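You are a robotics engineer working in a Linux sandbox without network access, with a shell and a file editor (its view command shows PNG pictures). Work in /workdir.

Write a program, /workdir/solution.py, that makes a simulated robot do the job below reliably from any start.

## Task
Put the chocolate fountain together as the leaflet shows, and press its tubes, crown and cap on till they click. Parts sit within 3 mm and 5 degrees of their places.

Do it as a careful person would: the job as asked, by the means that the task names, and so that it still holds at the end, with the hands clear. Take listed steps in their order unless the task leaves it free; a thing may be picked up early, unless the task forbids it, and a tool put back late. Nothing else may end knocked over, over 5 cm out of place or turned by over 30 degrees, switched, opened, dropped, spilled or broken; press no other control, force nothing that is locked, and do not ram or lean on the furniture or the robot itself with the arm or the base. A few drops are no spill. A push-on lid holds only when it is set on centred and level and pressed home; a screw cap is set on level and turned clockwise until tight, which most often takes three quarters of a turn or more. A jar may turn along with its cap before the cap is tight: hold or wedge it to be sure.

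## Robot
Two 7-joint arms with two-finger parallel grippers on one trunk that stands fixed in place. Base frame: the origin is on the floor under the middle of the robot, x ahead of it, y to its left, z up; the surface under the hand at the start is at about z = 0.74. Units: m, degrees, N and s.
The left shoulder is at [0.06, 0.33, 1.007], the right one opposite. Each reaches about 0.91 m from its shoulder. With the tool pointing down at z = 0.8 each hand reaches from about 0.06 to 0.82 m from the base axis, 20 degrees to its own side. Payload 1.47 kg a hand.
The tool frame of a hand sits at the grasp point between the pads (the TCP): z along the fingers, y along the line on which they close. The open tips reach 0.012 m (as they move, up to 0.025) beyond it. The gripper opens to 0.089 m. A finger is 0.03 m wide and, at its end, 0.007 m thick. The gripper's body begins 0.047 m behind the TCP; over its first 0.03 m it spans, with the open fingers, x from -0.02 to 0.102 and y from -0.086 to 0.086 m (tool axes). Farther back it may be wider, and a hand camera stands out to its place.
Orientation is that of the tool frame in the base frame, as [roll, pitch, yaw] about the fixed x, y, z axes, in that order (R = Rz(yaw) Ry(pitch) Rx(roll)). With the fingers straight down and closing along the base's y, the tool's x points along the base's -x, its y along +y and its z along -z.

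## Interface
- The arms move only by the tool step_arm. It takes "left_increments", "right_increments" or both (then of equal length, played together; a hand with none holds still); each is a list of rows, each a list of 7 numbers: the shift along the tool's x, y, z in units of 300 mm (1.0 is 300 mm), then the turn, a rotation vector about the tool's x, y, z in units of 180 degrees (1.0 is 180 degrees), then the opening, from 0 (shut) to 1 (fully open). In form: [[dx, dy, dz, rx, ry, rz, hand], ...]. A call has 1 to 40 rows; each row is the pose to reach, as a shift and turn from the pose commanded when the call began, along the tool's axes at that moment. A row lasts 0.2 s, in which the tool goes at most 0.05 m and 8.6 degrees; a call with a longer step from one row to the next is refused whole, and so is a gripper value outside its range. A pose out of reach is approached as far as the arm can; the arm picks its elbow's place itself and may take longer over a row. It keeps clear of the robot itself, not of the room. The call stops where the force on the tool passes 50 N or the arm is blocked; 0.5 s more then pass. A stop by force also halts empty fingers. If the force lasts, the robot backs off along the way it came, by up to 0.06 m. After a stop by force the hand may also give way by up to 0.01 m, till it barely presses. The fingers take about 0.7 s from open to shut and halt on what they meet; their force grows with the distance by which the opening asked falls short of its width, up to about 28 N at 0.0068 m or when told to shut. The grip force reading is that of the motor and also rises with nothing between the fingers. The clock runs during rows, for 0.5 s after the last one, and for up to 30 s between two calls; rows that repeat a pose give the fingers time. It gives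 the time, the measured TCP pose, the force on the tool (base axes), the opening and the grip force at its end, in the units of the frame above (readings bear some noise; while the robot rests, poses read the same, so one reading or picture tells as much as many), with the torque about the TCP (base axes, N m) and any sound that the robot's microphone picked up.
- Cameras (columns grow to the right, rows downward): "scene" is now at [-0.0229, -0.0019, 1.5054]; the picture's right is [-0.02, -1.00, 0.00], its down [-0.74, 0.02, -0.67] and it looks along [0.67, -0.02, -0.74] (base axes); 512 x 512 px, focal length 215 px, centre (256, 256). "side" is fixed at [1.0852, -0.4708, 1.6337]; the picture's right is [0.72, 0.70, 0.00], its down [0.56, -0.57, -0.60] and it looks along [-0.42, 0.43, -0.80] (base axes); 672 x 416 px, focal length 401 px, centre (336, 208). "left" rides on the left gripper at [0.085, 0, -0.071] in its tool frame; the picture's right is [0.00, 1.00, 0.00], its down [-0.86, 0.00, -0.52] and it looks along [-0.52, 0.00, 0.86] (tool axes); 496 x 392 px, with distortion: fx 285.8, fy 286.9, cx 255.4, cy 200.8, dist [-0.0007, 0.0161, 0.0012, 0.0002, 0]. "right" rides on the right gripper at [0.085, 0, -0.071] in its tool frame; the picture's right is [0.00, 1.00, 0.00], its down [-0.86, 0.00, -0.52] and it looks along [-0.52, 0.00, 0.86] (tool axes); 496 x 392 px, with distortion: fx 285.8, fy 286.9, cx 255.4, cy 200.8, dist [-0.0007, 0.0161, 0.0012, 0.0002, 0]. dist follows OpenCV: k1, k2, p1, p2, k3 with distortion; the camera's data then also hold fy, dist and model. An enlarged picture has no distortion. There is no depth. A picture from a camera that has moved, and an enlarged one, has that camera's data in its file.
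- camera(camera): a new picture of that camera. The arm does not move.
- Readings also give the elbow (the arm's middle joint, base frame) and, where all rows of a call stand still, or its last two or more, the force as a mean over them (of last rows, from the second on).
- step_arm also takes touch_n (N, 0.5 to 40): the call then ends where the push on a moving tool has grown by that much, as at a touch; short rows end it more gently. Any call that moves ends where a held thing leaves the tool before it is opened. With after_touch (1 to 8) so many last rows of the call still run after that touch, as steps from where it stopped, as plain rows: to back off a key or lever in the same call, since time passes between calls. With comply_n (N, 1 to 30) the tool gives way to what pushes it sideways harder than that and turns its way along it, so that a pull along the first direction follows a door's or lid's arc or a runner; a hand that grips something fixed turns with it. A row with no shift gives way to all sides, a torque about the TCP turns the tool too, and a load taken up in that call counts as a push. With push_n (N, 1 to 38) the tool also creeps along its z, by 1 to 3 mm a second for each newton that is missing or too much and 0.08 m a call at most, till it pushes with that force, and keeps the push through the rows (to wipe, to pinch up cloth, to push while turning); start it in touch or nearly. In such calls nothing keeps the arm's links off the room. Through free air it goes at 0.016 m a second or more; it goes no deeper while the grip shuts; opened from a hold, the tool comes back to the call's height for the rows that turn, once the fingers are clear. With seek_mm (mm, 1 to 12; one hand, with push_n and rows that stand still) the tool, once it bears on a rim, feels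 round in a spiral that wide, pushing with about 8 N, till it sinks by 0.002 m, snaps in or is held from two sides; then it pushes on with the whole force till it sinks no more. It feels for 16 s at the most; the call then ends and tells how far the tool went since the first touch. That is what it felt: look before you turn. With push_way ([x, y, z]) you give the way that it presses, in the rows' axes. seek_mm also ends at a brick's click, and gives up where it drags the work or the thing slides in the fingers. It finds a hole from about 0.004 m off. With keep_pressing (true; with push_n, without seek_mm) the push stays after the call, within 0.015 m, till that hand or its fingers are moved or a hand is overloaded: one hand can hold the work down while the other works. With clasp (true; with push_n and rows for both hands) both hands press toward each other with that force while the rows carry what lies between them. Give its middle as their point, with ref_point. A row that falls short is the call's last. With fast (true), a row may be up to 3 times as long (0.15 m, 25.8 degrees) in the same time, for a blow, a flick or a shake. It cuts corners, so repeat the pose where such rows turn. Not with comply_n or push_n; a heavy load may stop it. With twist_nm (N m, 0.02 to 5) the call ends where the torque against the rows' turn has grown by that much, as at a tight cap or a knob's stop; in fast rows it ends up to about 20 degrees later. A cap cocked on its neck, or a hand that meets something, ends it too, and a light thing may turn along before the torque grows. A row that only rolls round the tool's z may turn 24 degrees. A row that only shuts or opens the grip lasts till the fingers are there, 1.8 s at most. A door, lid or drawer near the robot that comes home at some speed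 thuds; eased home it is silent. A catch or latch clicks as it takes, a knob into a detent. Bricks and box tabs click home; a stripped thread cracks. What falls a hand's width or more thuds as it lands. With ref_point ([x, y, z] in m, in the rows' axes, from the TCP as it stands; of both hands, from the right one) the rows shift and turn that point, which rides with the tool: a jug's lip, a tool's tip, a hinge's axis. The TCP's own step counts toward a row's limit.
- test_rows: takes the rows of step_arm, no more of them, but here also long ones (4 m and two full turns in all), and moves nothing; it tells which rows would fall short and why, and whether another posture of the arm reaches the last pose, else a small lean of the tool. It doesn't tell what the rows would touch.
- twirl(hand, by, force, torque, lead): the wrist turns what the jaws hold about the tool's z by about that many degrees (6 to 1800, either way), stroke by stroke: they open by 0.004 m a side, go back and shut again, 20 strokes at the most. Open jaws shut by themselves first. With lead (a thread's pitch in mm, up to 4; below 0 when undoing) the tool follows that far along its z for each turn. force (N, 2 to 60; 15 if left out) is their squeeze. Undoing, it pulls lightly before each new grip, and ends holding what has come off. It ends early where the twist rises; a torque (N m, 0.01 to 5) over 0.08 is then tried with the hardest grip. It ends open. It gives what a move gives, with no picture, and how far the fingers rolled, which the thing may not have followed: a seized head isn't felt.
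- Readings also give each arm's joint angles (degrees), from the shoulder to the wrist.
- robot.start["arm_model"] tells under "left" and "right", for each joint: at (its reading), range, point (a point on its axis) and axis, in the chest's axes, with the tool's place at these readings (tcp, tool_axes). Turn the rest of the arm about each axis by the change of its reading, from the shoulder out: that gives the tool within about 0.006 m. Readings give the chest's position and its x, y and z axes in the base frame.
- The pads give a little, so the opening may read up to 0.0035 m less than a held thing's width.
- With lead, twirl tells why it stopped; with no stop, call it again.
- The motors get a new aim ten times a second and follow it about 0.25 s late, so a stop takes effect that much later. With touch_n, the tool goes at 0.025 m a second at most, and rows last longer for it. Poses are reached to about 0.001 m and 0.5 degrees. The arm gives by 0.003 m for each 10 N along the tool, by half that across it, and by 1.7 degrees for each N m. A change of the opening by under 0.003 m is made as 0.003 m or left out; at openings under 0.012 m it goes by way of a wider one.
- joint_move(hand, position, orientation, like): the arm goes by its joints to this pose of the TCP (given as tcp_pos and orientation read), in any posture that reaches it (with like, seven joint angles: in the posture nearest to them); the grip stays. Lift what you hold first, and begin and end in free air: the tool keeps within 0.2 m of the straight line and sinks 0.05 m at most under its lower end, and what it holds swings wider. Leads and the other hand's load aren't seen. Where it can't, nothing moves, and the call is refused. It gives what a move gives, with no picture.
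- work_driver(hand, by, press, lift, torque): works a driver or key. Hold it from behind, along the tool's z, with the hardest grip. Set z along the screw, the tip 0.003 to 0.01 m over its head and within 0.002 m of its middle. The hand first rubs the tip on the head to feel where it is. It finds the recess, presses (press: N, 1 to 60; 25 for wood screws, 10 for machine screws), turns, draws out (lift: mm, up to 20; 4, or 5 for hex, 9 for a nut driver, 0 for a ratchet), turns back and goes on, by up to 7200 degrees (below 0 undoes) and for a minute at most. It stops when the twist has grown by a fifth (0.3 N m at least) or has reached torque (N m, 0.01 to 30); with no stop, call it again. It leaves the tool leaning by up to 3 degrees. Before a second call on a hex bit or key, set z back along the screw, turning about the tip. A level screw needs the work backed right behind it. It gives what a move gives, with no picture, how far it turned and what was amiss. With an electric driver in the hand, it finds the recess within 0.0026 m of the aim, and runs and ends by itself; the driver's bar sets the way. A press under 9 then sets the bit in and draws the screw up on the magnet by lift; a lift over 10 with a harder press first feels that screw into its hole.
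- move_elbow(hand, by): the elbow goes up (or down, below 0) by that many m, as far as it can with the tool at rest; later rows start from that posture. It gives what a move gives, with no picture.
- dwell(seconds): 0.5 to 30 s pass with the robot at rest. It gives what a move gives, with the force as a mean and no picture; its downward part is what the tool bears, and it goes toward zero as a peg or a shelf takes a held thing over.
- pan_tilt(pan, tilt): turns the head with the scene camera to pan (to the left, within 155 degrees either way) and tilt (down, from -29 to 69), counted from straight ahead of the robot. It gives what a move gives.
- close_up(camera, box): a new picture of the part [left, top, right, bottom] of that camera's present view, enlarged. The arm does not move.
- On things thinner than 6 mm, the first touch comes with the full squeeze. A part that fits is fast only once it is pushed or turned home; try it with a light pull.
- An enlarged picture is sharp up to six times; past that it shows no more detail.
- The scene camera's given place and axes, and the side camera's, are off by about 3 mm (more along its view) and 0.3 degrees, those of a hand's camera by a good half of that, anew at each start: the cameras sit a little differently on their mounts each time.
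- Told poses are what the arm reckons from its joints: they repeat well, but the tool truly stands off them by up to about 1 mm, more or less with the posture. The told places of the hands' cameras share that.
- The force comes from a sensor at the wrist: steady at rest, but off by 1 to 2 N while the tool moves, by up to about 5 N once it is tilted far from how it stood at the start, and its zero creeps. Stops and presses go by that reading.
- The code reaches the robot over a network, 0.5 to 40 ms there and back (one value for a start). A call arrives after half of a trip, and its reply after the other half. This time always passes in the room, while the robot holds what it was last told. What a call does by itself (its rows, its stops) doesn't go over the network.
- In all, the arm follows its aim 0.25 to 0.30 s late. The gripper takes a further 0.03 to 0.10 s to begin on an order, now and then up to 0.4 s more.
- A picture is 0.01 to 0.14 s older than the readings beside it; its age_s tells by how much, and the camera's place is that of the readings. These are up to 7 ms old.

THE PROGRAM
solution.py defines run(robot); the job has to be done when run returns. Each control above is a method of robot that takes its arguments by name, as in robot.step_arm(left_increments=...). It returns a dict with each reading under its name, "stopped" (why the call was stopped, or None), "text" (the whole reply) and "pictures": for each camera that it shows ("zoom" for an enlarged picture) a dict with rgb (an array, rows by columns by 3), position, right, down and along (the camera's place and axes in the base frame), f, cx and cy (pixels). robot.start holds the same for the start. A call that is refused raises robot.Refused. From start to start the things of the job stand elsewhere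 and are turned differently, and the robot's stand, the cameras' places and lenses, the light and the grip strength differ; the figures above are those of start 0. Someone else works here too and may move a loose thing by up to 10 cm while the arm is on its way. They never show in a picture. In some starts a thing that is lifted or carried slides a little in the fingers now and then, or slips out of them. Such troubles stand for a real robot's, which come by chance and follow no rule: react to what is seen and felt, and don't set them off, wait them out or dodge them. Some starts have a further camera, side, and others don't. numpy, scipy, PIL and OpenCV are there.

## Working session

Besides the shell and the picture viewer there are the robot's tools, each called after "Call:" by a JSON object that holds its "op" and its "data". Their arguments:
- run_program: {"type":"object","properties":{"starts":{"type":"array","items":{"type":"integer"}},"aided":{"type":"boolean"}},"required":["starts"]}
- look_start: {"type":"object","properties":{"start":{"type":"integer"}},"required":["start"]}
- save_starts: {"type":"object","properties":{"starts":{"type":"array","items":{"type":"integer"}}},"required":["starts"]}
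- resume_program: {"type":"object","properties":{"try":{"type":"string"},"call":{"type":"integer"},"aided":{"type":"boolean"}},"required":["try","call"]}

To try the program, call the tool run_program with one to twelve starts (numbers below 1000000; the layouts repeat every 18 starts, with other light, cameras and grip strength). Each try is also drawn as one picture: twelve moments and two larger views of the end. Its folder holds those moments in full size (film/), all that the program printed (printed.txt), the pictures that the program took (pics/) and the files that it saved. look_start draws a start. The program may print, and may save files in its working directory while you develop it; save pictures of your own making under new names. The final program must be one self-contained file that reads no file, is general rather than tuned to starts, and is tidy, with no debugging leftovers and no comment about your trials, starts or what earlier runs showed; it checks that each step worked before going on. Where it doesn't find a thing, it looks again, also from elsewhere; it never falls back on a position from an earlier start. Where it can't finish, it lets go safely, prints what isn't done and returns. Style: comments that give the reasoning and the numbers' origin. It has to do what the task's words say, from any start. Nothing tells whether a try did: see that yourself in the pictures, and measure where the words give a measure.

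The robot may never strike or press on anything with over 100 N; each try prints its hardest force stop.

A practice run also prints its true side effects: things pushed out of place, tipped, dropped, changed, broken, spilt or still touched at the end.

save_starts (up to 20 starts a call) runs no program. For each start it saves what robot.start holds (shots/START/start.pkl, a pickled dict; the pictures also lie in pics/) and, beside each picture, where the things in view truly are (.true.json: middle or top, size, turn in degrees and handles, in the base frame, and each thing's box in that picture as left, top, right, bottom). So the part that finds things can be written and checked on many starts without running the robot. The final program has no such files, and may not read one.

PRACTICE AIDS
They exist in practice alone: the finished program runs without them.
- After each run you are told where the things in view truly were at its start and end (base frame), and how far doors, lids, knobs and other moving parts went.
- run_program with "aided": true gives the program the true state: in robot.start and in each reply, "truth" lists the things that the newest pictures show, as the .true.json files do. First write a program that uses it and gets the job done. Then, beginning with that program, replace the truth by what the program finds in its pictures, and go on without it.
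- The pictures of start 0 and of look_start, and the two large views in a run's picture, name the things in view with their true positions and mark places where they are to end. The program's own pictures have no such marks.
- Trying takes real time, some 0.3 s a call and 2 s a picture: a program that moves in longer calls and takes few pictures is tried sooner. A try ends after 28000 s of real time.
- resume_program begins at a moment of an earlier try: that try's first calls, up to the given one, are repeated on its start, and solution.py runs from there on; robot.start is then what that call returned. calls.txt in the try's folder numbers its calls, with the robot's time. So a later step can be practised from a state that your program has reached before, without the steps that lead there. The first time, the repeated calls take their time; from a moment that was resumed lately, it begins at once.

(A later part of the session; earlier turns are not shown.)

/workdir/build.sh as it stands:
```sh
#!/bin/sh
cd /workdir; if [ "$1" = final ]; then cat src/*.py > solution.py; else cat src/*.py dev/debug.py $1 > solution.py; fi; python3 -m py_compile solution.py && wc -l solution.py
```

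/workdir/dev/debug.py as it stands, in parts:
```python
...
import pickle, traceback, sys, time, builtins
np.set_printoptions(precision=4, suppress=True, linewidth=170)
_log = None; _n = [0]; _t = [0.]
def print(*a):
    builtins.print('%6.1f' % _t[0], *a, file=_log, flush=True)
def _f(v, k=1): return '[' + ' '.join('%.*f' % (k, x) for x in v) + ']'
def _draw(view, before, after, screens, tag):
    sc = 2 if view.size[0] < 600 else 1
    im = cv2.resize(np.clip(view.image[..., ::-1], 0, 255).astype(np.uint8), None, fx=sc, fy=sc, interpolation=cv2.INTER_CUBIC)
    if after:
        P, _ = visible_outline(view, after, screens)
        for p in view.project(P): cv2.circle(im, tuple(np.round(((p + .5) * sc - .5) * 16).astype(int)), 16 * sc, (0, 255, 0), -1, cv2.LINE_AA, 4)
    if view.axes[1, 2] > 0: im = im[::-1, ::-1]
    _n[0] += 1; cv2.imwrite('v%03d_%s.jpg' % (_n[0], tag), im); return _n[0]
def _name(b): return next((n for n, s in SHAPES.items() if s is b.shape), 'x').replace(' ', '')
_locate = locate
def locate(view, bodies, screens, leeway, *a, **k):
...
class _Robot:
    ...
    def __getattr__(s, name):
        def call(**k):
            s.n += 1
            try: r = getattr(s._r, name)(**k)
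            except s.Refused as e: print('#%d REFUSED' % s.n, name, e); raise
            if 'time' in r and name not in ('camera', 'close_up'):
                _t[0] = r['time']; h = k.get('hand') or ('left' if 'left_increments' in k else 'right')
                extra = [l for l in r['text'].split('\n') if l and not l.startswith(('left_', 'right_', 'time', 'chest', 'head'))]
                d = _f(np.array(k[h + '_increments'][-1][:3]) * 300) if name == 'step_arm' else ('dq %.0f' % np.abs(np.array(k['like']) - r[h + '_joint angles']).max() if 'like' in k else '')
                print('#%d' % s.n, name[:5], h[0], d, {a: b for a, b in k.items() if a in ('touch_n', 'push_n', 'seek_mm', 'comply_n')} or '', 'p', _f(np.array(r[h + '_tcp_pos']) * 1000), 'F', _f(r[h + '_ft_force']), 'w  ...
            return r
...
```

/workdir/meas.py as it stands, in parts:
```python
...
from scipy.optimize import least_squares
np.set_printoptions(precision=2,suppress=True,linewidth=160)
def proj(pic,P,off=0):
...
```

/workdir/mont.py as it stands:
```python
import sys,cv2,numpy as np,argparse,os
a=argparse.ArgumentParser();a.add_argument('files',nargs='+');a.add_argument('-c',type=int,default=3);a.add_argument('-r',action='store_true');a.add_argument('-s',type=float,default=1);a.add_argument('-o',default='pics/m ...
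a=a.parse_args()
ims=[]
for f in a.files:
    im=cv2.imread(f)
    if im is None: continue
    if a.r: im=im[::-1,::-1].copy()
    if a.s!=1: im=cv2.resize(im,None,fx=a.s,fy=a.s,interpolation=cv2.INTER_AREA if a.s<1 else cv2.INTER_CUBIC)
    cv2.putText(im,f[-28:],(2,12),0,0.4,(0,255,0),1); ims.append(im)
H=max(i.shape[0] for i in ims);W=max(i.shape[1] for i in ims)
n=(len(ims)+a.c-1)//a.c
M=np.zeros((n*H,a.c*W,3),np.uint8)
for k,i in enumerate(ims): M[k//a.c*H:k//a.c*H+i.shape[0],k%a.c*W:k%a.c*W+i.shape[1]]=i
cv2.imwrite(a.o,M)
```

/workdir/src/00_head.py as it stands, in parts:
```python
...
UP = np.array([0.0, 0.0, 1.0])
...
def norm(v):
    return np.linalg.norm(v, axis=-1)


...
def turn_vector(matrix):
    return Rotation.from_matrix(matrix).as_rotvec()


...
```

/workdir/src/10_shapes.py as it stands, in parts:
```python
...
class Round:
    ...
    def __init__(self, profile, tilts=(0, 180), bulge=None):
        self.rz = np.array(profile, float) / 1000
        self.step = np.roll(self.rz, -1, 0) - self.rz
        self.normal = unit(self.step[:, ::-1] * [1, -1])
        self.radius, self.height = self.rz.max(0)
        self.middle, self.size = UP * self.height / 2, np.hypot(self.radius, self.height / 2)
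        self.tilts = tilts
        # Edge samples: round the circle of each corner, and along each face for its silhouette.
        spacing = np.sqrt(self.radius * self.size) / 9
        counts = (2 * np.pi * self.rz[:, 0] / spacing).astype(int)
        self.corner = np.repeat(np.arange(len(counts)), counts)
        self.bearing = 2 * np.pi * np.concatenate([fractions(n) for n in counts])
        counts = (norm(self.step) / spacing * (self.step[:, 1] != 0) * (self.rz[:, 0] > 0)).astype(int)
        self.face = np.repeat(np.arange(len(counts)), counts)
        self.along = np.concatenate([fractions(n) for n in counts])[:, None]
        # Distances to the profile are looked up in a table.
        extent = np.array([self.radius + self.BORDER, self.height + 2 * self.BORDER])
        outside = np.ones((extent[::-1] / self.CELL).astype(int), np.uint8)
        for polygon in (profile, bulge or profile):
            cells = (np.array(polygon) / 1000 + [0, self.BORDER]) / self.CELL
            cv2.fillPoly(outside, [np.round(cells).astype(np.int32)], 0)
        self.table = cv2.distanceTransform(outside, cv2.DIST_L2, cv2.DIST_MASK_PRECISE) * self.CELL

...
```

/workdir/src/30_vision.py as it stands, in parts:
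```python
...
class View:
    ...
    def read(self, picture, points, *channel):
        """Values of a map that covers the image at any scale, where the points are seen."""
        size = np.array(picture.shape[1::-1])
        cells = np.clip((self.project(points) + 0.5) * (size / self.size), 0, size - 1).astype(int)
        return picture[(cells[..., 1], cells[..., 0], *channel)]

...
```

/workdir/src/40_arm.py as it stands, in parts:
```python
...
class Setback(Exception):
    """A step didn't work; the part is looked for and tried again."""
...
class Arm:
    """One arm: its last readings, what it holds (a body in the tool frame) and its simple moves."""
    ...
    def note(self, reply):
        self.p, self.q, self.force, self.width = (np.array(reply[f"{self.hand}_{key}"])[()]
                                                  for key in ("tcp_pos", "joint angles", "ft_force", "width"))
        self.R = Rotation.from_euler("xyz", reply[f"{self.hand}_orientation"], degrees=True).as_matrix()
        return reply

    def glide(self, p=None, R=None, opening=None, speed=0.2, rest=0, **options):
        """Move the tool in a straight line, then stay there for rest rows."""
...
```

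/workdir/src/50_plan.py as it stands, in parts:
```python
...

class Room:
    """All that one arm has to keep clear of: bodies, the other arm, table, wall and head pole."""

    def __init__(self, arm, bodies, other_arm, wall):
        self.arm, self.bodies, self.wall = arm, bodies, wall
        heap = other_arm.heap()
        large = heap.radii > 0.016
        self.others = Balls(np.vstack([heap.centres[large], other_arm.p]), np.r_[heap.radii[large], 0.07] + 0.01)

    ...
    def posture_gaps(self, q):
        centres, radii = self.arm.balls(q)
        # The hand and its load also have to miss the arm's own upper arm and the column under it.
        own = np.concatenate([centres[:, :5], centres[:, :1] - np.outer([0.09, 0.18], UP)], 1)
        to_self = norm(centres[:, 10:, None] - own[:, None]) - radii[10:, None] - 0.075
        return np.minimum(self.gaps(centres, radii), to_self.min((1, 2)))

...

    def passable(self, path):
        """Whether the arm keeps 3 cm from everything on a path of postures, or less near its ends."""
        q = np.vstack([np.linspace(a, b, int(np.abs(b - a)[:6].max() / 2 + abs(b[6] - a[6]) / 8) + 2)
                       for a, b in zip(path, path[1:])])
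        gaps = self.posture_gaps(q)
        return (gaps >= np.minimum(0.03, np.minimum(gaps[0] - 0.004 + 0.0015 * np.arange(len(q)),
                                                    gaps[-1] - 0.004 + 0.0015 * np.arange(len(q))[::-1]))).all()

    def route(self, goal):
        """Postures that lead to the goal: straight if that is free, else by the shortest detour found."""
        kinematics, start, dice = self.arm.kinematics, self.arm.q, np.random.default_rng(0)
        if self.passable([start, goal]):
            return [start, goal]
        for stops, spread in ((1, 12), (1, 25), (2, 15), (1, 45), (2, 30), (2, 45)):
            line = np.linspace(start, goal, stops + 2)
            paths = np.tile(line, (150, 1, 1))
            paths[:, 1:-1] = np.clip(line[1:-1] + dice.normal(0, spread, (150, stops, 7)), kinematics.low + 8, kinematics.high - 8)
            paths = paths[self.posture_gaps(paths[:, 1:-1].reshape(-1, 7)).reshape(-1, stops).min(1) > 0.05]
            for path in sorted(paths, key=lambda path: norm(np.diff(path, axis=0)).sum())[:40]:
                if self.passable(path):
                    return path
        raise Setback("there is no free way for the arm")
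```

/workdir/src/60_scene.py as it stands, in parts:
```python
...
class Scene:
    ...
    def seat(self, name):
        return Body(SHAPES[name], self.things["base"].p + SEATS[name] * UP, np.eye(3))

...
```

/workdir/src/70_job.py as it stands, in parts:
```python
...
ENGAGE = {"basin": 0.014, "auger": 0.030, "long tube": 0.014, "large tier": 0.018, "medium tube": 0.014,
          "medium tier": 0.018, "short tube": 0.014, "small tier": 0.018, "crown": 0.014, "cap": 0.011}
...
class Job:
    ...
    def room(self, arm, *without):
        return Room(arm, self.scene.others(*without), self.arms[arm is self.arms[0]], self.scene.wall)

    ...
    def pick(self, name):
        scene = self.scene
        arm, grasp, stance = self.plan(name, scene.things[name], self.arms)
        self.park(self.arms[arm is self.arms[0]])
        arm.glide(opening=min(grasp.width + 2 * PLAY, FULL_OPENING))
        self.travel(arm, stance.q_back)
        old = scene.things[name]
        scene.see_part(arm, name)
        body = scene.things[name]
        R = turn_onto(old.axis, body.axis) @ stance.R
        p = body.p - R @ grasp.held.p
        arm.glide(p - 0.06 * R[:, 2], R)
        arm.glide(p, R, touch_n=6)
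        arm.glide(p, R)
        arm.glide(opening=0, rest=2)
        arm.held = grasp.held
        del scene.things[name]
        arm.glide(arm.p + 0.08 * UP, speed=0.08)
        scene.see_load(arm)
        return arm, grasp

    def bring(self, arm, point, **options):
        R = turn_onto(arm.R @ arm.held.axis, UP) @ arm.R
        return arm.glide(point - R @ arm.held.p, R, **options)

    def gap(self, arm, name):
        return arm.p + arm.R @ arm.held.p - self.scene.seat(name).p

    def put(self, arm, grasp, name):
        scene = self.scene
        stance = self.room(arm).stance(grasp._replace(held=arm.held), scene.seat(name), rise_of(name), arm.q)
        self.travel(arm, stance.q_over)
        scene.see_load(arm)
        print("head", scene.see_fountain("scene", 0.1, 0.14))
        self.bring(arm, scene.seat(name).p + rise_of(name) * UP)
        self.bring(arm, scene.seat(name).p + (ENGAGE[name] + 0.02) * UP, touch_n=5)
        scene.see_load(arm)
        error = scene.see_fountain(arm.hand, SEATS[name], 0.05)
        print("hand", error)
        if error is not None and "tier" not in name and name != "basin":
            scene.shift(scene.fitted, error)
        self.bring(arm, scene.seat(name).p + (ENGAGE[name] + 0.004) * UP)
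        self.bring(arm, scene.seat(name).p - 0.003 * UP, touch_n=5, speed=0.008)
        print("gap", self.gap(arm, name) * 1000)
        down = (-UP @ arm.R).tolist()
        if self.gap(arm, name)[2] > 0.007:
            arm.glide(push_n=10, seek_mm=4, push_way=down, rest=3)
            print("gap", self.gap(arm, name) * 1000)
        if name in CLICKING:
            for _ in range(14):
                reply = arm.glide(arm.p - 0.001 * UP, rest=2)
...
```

```bash
cd /workdir && cut -c1-260 runs/009_start7/log.txt | head -100; ls runs/009_start7
```

```text
   0.0   v1 calibrate x share 0.68 n 222 shift [-0.3 0.6 0.8] turn 0.0
   1.0 #2 step_ l [0.0 -0.0 -30.0]  p [360.7 151.2 1149.8] F [-0.1 0.1 0.0] w 88.8  left joints allow a turn about the tool's z of: [40.0, -360.0]
   2.6 #3 joint l dq 1  p [389.9 329.3 1156.2] F [-0.1 -0.4 0.1] w 88.8 [16 -32 -12 115 -5 90 -140] 
   4.2 #4 joint l dq 3  p [332.4 488.0 1155.3] F [-0.1 -0.5 0.2] w 88.8 [-27 -38 -2 122 -1 85 -138] 
   4.2   v2 calibrate x share 0.69 n 226 shift [0.6 2.6 -0.6] turn 0.0
   5.3 #6 step_ r [0.0 -0.0 -68.3]  p [420.3 -193.3 1150.4] F [0.3 0.1 0.2] w 88.8  right joints allow a turn about the tool's z of: [330.0, -80.0]
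   7.2 #7 joint r dq 0  p [400.1 -362.8 1166.0] F [0.8 0.1 0.1] w 88.8 [26 -32 -23 112 -9 91 -142] 
   9.1 #8 joint r dq 2  p [333.0 -487.3 1155.0] F [-0.2 -0.4 0.1] w 88.8 [-32 -38 1 122 1 85 -143] 
  10.2 #9 pan_t r   p [333.1 -487.4 1155.0] F [0.1 -0.4 -0.3] w 88.8  
  10.2   v3 survey; missing []
  36.8 #19 joint l dq 2  p [447.0 269.7 1093.2] F [0.0 -0.7 0.4] w 88.8 [-42 -34 42 120 15 77 -132] 
  38.3 #20 joint l dq 4  p [415.9 41.3 953.0] F [-0.4 0.0 0.0] w 88.8 [-53 -24 84 120 26 66 -121] 
  38.3   v4 see_fountain base share 0.72 n 150 shift [2.7 3.0 0.4] turn 0.0
  38.3 == pick basin
  39.7 #22 step_ l [0.0 0.0 0.0]  p [415.6 41.1 952.9] F [-0.3 0.0 0.1] w 54.9  left joints allow a turn about the tool's z of: [70.0, -320.0]
  41.5 #23 joint l dq 3  p [535.3 278.1 872.9] F [-0.2 -0.4 0.2] w 54.9 [-100 -48 94 119 52 69 -130] 
  41.5   v5 see_part basin share 0.92 n 203 shift [2.0 1.1 0.1] turn 0.5
  42.6 #25 step_ l [-0.4 -1.5 39.6]  p [535.7 277.4 833.5] F [-0.4 -0.3 0.1] w 54.9  left joints allow a turn about the tool's z of: [70.0, -310.0]
  45.6 #26 step_ l [-1.0 -0.4 60.2] {'touch_n': 6} p [536.2 278.5 773.3] F [-0.3 -0.2 0.1] w 54.9  left joints allow a turn about the tool's z of: [80.0, -310.0]
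  46.4 #27 step_ l [0.5 -0.2 0.0]  p [537.0 277.3 773.1] F [-0.3 -0.4 0.3] w 54.9  left joints allow a turn about the tool's z of: [80.0, -310.0]
  47.7 #28 step_ l [0.0 0.0 0.0]  p [536.9 278.0 772.9] F [-0.8 -0.5 0.8] w 43.2  left joints allow a turn about the tool's z of: [80.0, -310.0]
  49.3 #29 step_ l [0.4 0.7 -80.0]  p [536.8 277.0 853.8] F [-0.2 -0.3 -3.0] w 43.2  left joints allow a turn about the tool's z of: [70.0, -310.0]
  49.3   v6 see_load basin share 0.86 n 110 shift [0.4 0.3 0.4] turn 0.4
  49.3 == put basin lean 0
  51.6 #31 joint l dq 3  p [418.7 43.7 921.5] F [-0.7 -0.1 -2.6] w 43.2 [-58 -26 90 122 30 62 -114] 
  51.6   v7 see_load basin share 0.83 n 110 shift [-0.3 -0.3 -0.2] turn 0.1
  51.6   v8 see_fountain base share 0.78 n 76 shift [1.4 -0.0 -1.8] turn 0.0
  51.6 head [ 0.0014 -0.     -0.0018]
  53.6 #34 step_ l [-0.7 -0.3 -0.6]  p [419.1 44.4 923.0] F [-0.5 -0.5 -2.6] w 43.2  left joints allow a turn about the tool's z of: [80.0, -310.0]
  55.6 #35 step_ l [0.2 -0.8 35.9] {'touch_n': 5} p [420.1 43.8 885.9] F [-0.4 -0.3 -2.7] w 43.2  left joints allow a turn about the tool's z of: [70.0, -310.0]
  55.6   v9 see_load basin share 0.83 n 110 shift [0.1 0.7 0.2] turn 0.1
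  55.6   v10 see_fountain base share 0.00 n 2 shift [0.0 0.0 0.0] turn 0.0
  55.6 hand None
  57.4 #38 step_ l [0.7 0.3 15.0]  p [419.6 43.9 871.6] F [-0.6 -0.3 -2.6] w 43.2  left joints allow a turn about the tool's z of: [70.0, -310.0]
  61.0 #39 step_ l [0.6 -0.1 21.7] {'touch_n': 5} p [419.2 43.4 853.1] F [-0.5 -0.2 -2.6] w 43.2  left joints allow a turn about the tool's z of: [70.0, -310.0] | stopped in row 14 (left hand): the force on the tool changed by as much as was asked; the command
  61.0 gap [-0.0469  0.0081  0.2137]
  62.1 #40 step_ l [0.0 0.0 0.0]  p [419.2 43.4 853.1] F [-0.4 -0.2 0.1] w 55.5  left joints allow a turn about the tool's z of: [70.0, -310.0]
  63.7 #41 step_ l [-0.0 -0.0 -100.0]  p [419.3 42.8 953.7] F [-0.4 -0.3 0.0] w 55.5  left joints allow a turn about the tool's z of: [130.0, -310.0]
  63.7 == pick auger
  65.0 #42 step_ l [0.0 0.0 0.0]  p [419.5 43.0 953.5] F [-0.3 -0.4 0.0] w 29.7  left joints allow a turn about the tool's z of: [130.0, -310.0]
  67.1 #43 joint l dq 0  p [522.4 -108.9 908.2] F [0.2 -0.7 0.6] w 29.7 [-84 -31 126 117 -29 9 -108] 
  67.1   v11 see_part auger share 0.57 n 143 shift [-0.6 -1.9 0.7] turn 1.2
  68.7 #45 step_ l [-0.8 -2.0 38.4]  p [549.2 -116.3 882.0] F [-0.1 -1.2 0.8] w 29.7  left joints allow a turn about the tool's z of: [90.0, -350.0]
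  71.7 #46 step_ l [0.2 0.1 60.3] {'touch_n': 6} p [589.7 -123.2 838.5] F [0.2 -1.2 0.9] w 29.7  left joints allow a turn about the tool's z of: [90.0, -360.0]
  72.5 #47 step_ l [-0.4 0.2 0.5]  p [590.6 -123.0 838.5] F [0.1 -1.0 0.8] w 29.7  left joints allow a turn about the tool's z of: [90.0, -360.0]
  73.8 #48 step_ l [0.0 0.0 0.0]  p [590.5 -123.0 838.5] F [0.1 -0.9 0.6] w 18.0  left joints allow a turn about the tool's z of: [90.0, -360.0]
  75.5 #49 step_ l [-55.6 -0.4 -57.5]  p [590.4 -123.1 918.5] F [0.0 -0.8 0.3] w 18.0  left joints allow a turn about the tool's z of: [70.0, -350.0]
  75.5   v12 see_load auger share 0.65 n 90 shift [5.6 -1.7 -1.5] turn 2.3
  75.5 == put auger lean -45
  77.7 #51 joint l dq 7  p [512.7 -125.5 1103.6] F [0.2 -0.2 -0.2] w 18.0 [-92 -11 139 99 -23 41 -94] 
  79.5 #52 joint l dq 7  p [416.3 37.4 962.9] F [0.2 -1.3 0.5] w 18.0 [-89 -16 145 108 -33 82 -53] 
  79.5   v13 see_load auger share 0.60 n 90 shift [-0.1 0.2 -0.2] turn 0.6
  79.5   v14 see_fountain base share 0.90 n 95 shift [0.8 0.0 -0.7] turn 0.0
  79.5 head [ 0.0008  0.     -0.0007]
  81.2 #55 step_ l [0.1 -0.1 -0.8]  p [416.0 36.5 963.1] F [0.3 -1.0 0.2] w 18.0  left joints allow a turn about the tool's z of: [120.0, -270.0]
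  82.0 #56 step_ l [3.2 0.1 3.5] {'touch_n': 5} p [416.6 37.4 959.2] F [0.4 -1.4 0.4] w 18.0  left joints allow a turn about the tool's z of: [120.0, -270.0]
  82.0   v15 see_load auger share 0.61 n 90 shift [-0.4 -0.5 -0.1] turn 0.3
  82.0   v16 see_fountain base share 0.89 n 91 shift [0.2 -0.3 0.5] turn 0.0
  82.0 hand [ 0.0002 -0.0003  0.0005]
  83.6 #59 step_ l [12.0 0.0 10.9]  p [416.2 37.0 942.2] F [0.5 -0.7 1.3] w 18.0  left joints allow a turn about the tool's z of: [120.0, -270.0]
  87.5 #60 step_ l [26.3 0.1 25.0] {'touch_n': 5} p [417.2 37.9 919.9] F [0.8 1.5 0.6] w 18.0  left joints allow a turn about the tool's z of: [120.0, -260.0] | stopped in row 16 (left hand): the force on the tool changed by as much as was asked; the commanded
  87.5 gap [ 0.5979  1.1645 10.969 ]
  91.5 #61 step_ l [0.0 0.0 0.0] {'push_n': 10, 'seek_mm': 4} p [417.2 39.8 908.7] F [0.7 -0.6 1.5] w 18.0  left joints allow a turn about the tool's z of: [130.0, -270.0] | the left tool went since the first touch: [0.0003, 0.0019, -0.0108] | stopped in row 4
  91.5 gap [ 0.1387  0.9148 -0.5419]
  92.7 #62 step_ l [0.0 0.0 0.0]  p [417.2 39.8 908.7] F [0.5 -1.1 0.8] w 29.7  left joints allow a turn about the tool's z of: [130.0, -270.0]
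  94.2 #63 step_ l [-0.0 0.0 -100.0]  p [380.8 -20.6 979.2] F [0.4 -0.8 0.6] w 29.7  left joints allow a turn about the tool's z of: [120.0, -270.0]
  94.2 == pick long tube
  96.6 #64 step_ l [0.0 0.0 0.0]  p [380.7 -20.8 979.4] F [0.3 -1.0 0.7] w 62.4  left joints allow a turn about the tool's z of: [120.0, -270.0]
  98.3 #65 joint l dq 3  p [509.9 57.9 1310.2] F [-0.4 -0.6 0.1] w 62.4 [-35 23 99 63 -37 95 -23] 
 100.2 #66 joint l dq 6  p [654.4 35.3 883.2] F [-0.2 0.3 -0.1] w 62.4 [15 71 55 27 -49 103 11] 
 100.2   v17 see_part longtube share 0.73 n 227 shift [1.1 -0.2 0.5] turn 0.0
 101.3 #68 step_ l [0.9 -0.1 38.6]  p [649.0 38.0 846.3] F [-0.3 -0.1 -0.4] w 62.4  left joints allow a turn about the tool's z of: [190.0, -160.0]
 104.3 #69 step_ l [-0.1 -0.2 61.2] {'touch_n': 6} p [639.8 43.3 785.7] F [-0.5 0.1 0.0] w 62.4  left joints allow a turn about the tool's z of: [200.0, -160.0]
 105.0 #70 step_ l [-0.2 0.6 -0.3]  p [638.7 41.8 785.7] F [-0.4 0.1 0.0] w 62.4  left joints allow a turn about the tool's z of: [200.0, -160.0]
 106.4 #71 step_ l [0.0 0.0 0.0]  p [638.8 41.9 785.6] F [-0.6 0.0 0.0] w 50.1  left joints allow a turn about the tool's z of: [200.0, -160.0]
 107.9 #72 step_ l [-14.2 -0.4 -78.7]  p [639.3 42.6 865.8] F [-0.3 -0.1 -1.2] w 50.1  left joints allow a turn about the tool's z of: [190.0, -160.0]
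 107.9   v18 see_load longtube share 0.77 n 200 shift [-0.3 0.4 0.2] turn 0.4
 107.9 == put long tube lean 75
 107.9 !! SETBACK in put there is no free way for the arm
 107.9 Traceback (most recent call last):
  File "solution.py", line 1213, in run
    try: _run(_Robot(robot))
         ~~~~^^^^^^^^^^^^^^^
  File "solution.py", line 1155, in run
    job.put(*job.pick(name), name)
    ~~~~~~~^^^^^^^^^^^^^^^^^^^^^^^
  File "solution.py", line 1205, in g
    try: return f(self, *a, **k)
                ~^^^^^^^^^^^^^^^
  File "solution.py", line 1121, in put
    self.travel(arm, stance.q_over)
    ~~~~~~~~~~~^^^^^^^^^^^^^^^^^^^^
  File "solution.py", line 1049, in travel
    path = self.room(arm).route(goal)
  File "solution.py", line 889, in route
    raise Setback("there is no free way for the arm")
<run_path>.Setback: there is no free way for the arm

calls.txt
film
film.png
log.txt
pics
printed.txt
solution.py
v001_calibrate_x.jpg
v002_calibrate_x.jpg
v003_survey.jpg
v004_see_fountain_base.jpg
v005_see_part_basin.jpg
v006_see_load_basin.jpg
v007_see_load_basin.jpg
v008_see_fountain_base.jpg
v009_see_load_basin.jpg
v010_see_fountain_base.jpg
v011_see_part_auger.jpg
v012_see_load_auger.jpg
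v013_see_load_auger.jpg
v014_see_fountain_base.jpg
v015_see_load_auger.jpg
v016_see_fountain_base.jpg
v017_see_part_longtube.jpg
v018_see_load_longtube.jpg
```

```bash
cd /workdir && R=runs/009_start7; python3 mont.py -c 3 -s 0.62 $R/v011* $R/v012* $R/v016* $R/v005* $R/v017* $R/v018*
```

```text
(no output)
```

View /workdir/pics/m.png

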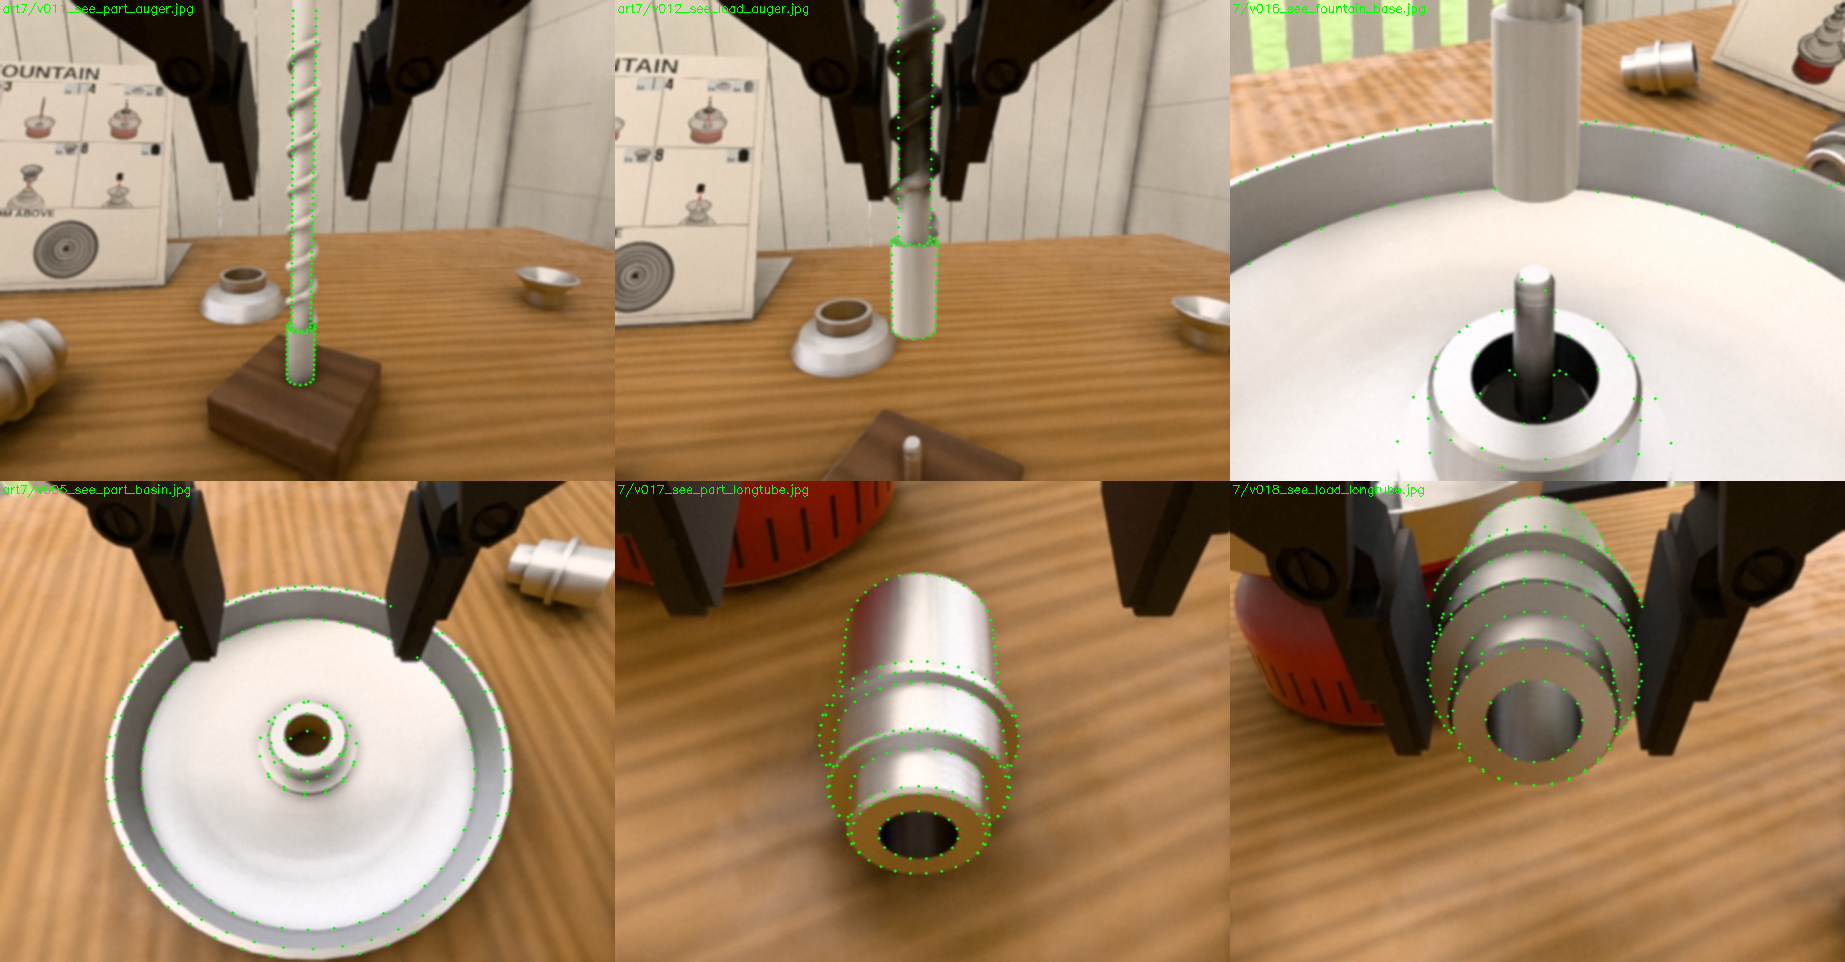

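```bash
cd /workdir && cat > dev/x1.py <<'EOF'
def _run(robot):
    a=Arm(robot,'left'); p0,R0=a.p,a.R; out=[]
    def step(d,rest=0):
        d=np.array(d,float)/1000@R0; a.note(robot.step_arm(left_increments=[[*(d/.3).tolist(),0,0,0,0.]]*(1+rest)))
        return _f((a.p-p0)*1000)+'%.2f'%np.degrees(norm(turn_vector(a.R@R0.T)))
    builtins.print('zero',*[step([0,0,0],r) for r in (0,0,5,20)])
    builtins.print('x+',*[step([.3,0,0]) for r in range(10)])
    builtins.print('x-',*[step([-.3,0,0]) for r in range(10)])
    builtins.print('y+',*[step([0,.3,0]) for r in range(8)])
    builtins.print('y-',*[step([0,-.3,0]) for r in range(8)])
    builtins.print('z+',*[step([0,0,10]) for r in range(3)])
    builtins.print('z-',*[step([0,0,-3]) for r in range(10)])
EOF
sed -i "s/not l.startswith(('left_', 'right_', /not l.startswith(('left_', 'right_', 'left joints', 'right joints', /" dev/debug.py; ./build.sh dev/x1.py; sed -n 54,58p runs/009_start7/calls.txt | cut -c1-150
```

```text
1228 solution.py
54 80.3 s close_up
55 81.2 s step_arm
56 82.0 s step_arm
57 82.0 s close_up
58 82.8 s close_up
```

Call:
{"op": "resume_program", "data": {"try": "009_start7", "call": 56}}

```text
start 7: the program ran to its end; ended at 127 s after 53 calls; force stops 0; side effects: choc auger is still touched; picture: runs/010_start7/film.png
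truly, at the start (base frame, m): fountain base middle [0.422, 0.047, 0.802], turned 89.0 degrees; fountain basin middle [0.537, 0.282, 0.758], turned 83.0 degrees; auger middle [0.598, -0.125, 0.873], turned -127.0 degrees; large tier middle [0.347, -0.244, 0.759], turned 176.0 degrees; medium tier middle [0.437, -0.436, 0.757], turned -114.0 degrees; small tier middle [0.762, -0.094, 0.756], turned 68.0 degrees; long tower tube middle [0.613, 0.055, 0.768], turned 154.0 degrees; medium tower tube middle [0.719, 0.173, 0.766], turned 7.0 degrees; short tower tube middle [0.738, 0.378, 0.762], turned 59.0 degrees; crown middle [0.712, -0.406, 0.756], turned -69.0 degrees; auger cap middle [0.507, -0.099, 0.749], turned 16.0 degrees; auger stand middle [0.598, -0.125, 0.766], turned -127.0 degrees
truly, at the end (base frame, m): fountain base middle [0.422, 0.047, 0.802], turned 89.0 degrees; fountain basin middle [0.422, 0.047, 0.838], turned 53.0 degrees; auger middle [0.419, 0.042, 0.993], turned -57.0 degrees; large tier middle [0.347, -0.244, 0.759], turned 176.0 degrees; medium tier middle [0.437, -0.436, 0.757], turned -114.0 degrees; small tier middle [0.762, -0.094, 0.756], turned 68.0 degrees; long tower tube middle [0.613, 0.055, 0.768], turned 154.0 degrees; medium tower tube middle [0.719, 0.173, 0.766], turned 7.0 degrees; short tower tube middle [0.738, 0.378, 0.762], turned 59.0 degrees; crown middle [0.712, -0.406, 0.756], turned -69.0 degrees; auger cap middle [0.507, -0.099, 0.749], turned 16.0 degrees; auger stand middle [0.599, -0.125, 0.766], turned -128.0 degrees
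zero [-0.1 0.0 0.0]0.14 [-0.1 0.0 0.0]0.14 [-0.1 0.0 0.0]0.14 [-0.1 0.0 0.0]0.14
x+ [-0.1 0.0 0.0]0.14 [-0.1 0.0 0.0]0.14 [1.2 -0.2 0.1]0.10 [1.0 -0.2 0.0]0.14 [2.1 -0.3 -0.3]0.14 [2.2 -0.1 -0.2]0.14 [2.2 -0.1 -0.2]0.14 [2.2 -0.1 -0.2]0.14 [3.2 0.0 -0.4]0.14 [3.0 -0.1 -0.3]0.14
x- [3.1 -0.1 -0.3]0.14 [3.1 -0.1 -0.3]0.14 [2.2 -0.1 -0.4]0.10 [2.3 -0.1 -0.4]0.14 [2.3 -0.1 -0.4]0.14 [1.1 0.0 -0.3]0.14 [1.2 -0.1 -0.4]0.14 [1.2 -0.1 -0.4]0.14 [0.1 -0.1 -0.3]0.14 [0.2 -0.2 -0.3]0.14
y+ [0.2 -0.2 -0.4]0.14 [0.2 -0.2 -0.3]0.14 [0.2 1.1 -0.5]0.14 [0.2 1.1 -0.4]0.14 [0.2 1.1 -0.4]0.14 [0.3 2.0 -0.5]0.14 [0.4 1.9 -0.4]0.14 [0.4 1.9 -0.4]0.14
y- [0.4 1.9 -0.4]0.14 [0.4 1.9 -0.4]0.14 [0.4 1.9 -0.4]0.14 [0.4 0.9 0.2]0.10 [0.4 1.0 0.1]0.14 [0.4 1.0 0.1]0.14 [0.3 -0.2 0.3]0.14 [0.3 -0.1 0.3]0.14
z+ [0.2 0.1 9.8]0.12 [0.1 0.1 19.7]0.14 [0.0 -0.4 29.4]0.14
z- [0.4 -0.7 27.2]0.10 [0.3 -0.7 23.1]0.14 [0.3 -0.7 21.2]0.10 [0.5 -0.5 17.5]0.14 [0.5 -0.9 14.9]0.00 [0.5 -0.6 11.4]0.14 [0.4 -0.9 8.6]0.10 [0.3 -0.7 5.5]0.14 [0.4 -0.8 3.0]0.10 [0.4 -0.8 -0.4]0.10
t 127 cpu 0 clicks 0
```

```bash
cd /workdir && python3 - <<'EOF'
s=open('src/50_plan.py').read()
a=s.index('    def passable(self')
s=s[:a]+'''    def route(self, goal):
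        """Postures that lead to the goal: straight if that is free, else the shortest of a few detours."""
        ends, dice = np.array([self.arm.q, goal]), np.random.default_rng(0)
        end_gaps = self.posture_gaps(ends)

        def free(a, b):
            # The arm strays from the planned line, so it keeps its distance except near the two ends.
            q = np.linspace(a, b, int(effort(b - a) / 2) + 2)
            allowed = (end_gaps - 0.003 + 0.001 * effort(q[:, None] - ends)).min(1)
            return (self.posture_gaps(q) >= np.minimum(allowed, distance)).all()

        for distance in (0.04, 0.02):
            if free(*ends):
                return ends
            paths = [self.detour(ends, free, dice) for _ in range(6)]
            if any(paths):
                return min(filter(None, paths), key=lambda path: (effort(np.diff(path, axis=0)) + 10).sum())
        raise Setback("there is no free way for the arm")

    def detour(self, ends, free, dice):
        """Grow a tree of free moves from each end, ever wider round the straight line, till they meet."""
        kinematics, trees = self.arm.kinematics, [[[end]] for end in ends]
        for attempt in range(400):
            q = ends[0] + dice.random() * (ends[1] - ends[0]) + dice.normal(0, 10 + attempt / 8, 7)
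            q = np.clip(q, kinematics.low + 6, kinematics.high - 6)
            mine, theirs = trees[attempt % 2], trees[1 - attempt % 2]
            branch = min(mine, key=lambda path: effort(path[-1] - q))
            q = branch[-1] + (q - branch[-1]) * min(1, 40 / effort(q - branch[-1]))
            if free(branch[-1], q):
                mine.append(branch + [q])
                other = min(theirs, key=lambda path: effort(path[-1] - q))
                if free(q, other[-1]):
                    path = (mine[-1] + other[::-1])[::1 - 2 * (attempt % 2)]
                    kept = [0]
                    while kept[-1] < len(path) - 1:
                        kept.append(next(k for k in range(len(path) - 1, 0, -1)
                                         if k == kept[-1] + 1 or free(path[kept[-1]], path[k])))
                    return [path[k] for k in kept]
        return None
'''
s=s.replace('''class Room:''','''def effort(change):
    """The size of a change of posture; the joints near the hand sweep less room."""
    return norm(change * [1, 1, 0.8, 0.8, 0.5, 0.5, 0.25])


class Room:''')
open('src/50_plan.py','w').write(s)
s=open('src/10_shapes.py').read()
s=s.replace("counts = (2 * np.pi * self.rz[:, 0] / spacing).astype(int)","counts = (2 * np.pi * np.sqrt(self.rz[:, 0] * self.radius) / spacing).astype(int)")
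open('src/10_shapes.py','w').write(s)
s=open('src/70_job.py').read()
s=s.replace("""        arm.glide(p, R, touch_n=6)
        arm.glide(p, R)
""","""        arm.glide(p - 0.012 * R[:, 2], R, touch_n=6)
        arm.glide(p, R, touch_n=6)
""")
s=s.replace("""        self.bring(arm, scene.seat(name).p + (ENGAGE[name] + 0.004) * UP)
""","""        for above in (0.014, 0.008, 0.003):
            self.bring(arm, scene.seat(name).p + (ENGAGE[name] + above) * UP, touch_n=5)
            print("gap", self.gap(arm, name) * 1000)
""")
open('src/70_job.py','w').write(s)
s=open('dev/debug.py').read()
s=s.replace("precision=4","precision=2").replace("' | '.join(extra)[:230]","' | '.join(extra).replace('the force on the tool changed by as much as was asked; the commanded pose is now the pose reached','touch')[:330]")
s=s.replace("    _n[0] += 1; cv2.imwrite","    _n[0] += 1\n    if view.size[0] < 600 and KEEP: pickle.dump((view.image.astype(np.float16), view.eye, view.axes, view.f, view.centre, [(_name(b), b.p, b.R) for b in before], [(_name(b), b.p, b.R) for b in after], [(s.centres, s.radii) if isinstance(s, Balls) else (_name(s), s.p, s.R) for s in screens]), open('v%03d.pkl' % _n[0], 'wb'))\n    cv2.imwrite").replace("_log = None;","KEEP = True; _log = None;")
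open('dev/debug.py','w').write(s)
EOF
sed -i 's/        print("head", scene.see_fountain("scene", 0.1, 0.14))/        scene.see_fountain("scene", 0.1, 0.14)/; /print("hand", error)/d' src/70_job.py; ./build.sh; df -h . | tail -1
```

```text
1241 solution.py
/dev/vda        252G  2.1G   80G   3% /
```

Call:
{"op": "run_program", "data": {"starts": [7]}}

```text
start 7: the program ran to its end; ended at 438 s after 311 calls; force stops 0; side effects: choc cap is still touched; picture: runs/011_start7/film.png
truly, at the start (base frame, m): fountain base middle [0.422, 0.047, 0.802], turned 89.0 degrees; fountain basin middle [0.537, 0.282, 0.758], turned 83.0 degrees; auger middle [0.598, -0.125, 0.873], turned -127.0 degrees; large tier middle [0.347, -0.244, 0.759], turned 176.0 degrees; medium tier middle [0.437, -0.436, 0.757], turned -114.0 degrees; small tier middle [0.762, -0.094, 0.756], turned 68.0 degrees; long tower tube middle [0.613, 0.055, 0.768], turned 154.0 degrees; medium tower tube middle [0.719, 0.173, 0.766], turned 7.0 degrees; short tower tube middle [0.738, 0.378, 0.762], turned 59.0 degrees; crown middle [0.712, -0.406, 0.756], turned -69.0 degrees; auger cap middle [0.507, -0.099, 0.749], turned 16.0 degrees; auger stand middle [0.598, -0.125, 0.766], turned -127.0 degrees
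truly, at the end (base frame, m): fountain base middle [0.422, 0.047, 0.802], turned 89.0 degrees; fountain basin middle [0.423, 0.047, 0.838], turned 52.0 degrees; auger middle [0.422, 0.047, 0.944], turned -76.0 degrees; large tier middle [0.423, 0.047, 0.877], turned 66.0 degrees; medium tier middle [0.423, 0.048, 0.938], turned -175.0 degrees; small tier middle [0.423, 0.048, 0.989], turned 16.0 degrees; long tower tube middle [0.423, 0.047, 0.87], turned 40.0 degrees; medium tower tube middle [0.423, 0.047, 0.935], turned 59.0 degrees; short tower tube middle [0.423, 0.047, 0.99], turned 87.0 degrees; crown middle [0.423, 0.048, 1.024], turned -32.0 degrees; auger cap middle [0.633, 0.015, 0.954], turned -138.0 degrees; auger stand middle [0.6, -0.124, 0.766], turned -128.0 degrees; leaflet middle [0.92, 0.2, 0.873], turned -93.0 degrees
tattr(s._r, name)(**k)
             ~~~~~~~~~~~~~~~~~~~^^^^^
           ~~~~~~~~~~~~^^
Refused: it found no way there; nothing moved

t 438 cpu 53 clicks 0
```

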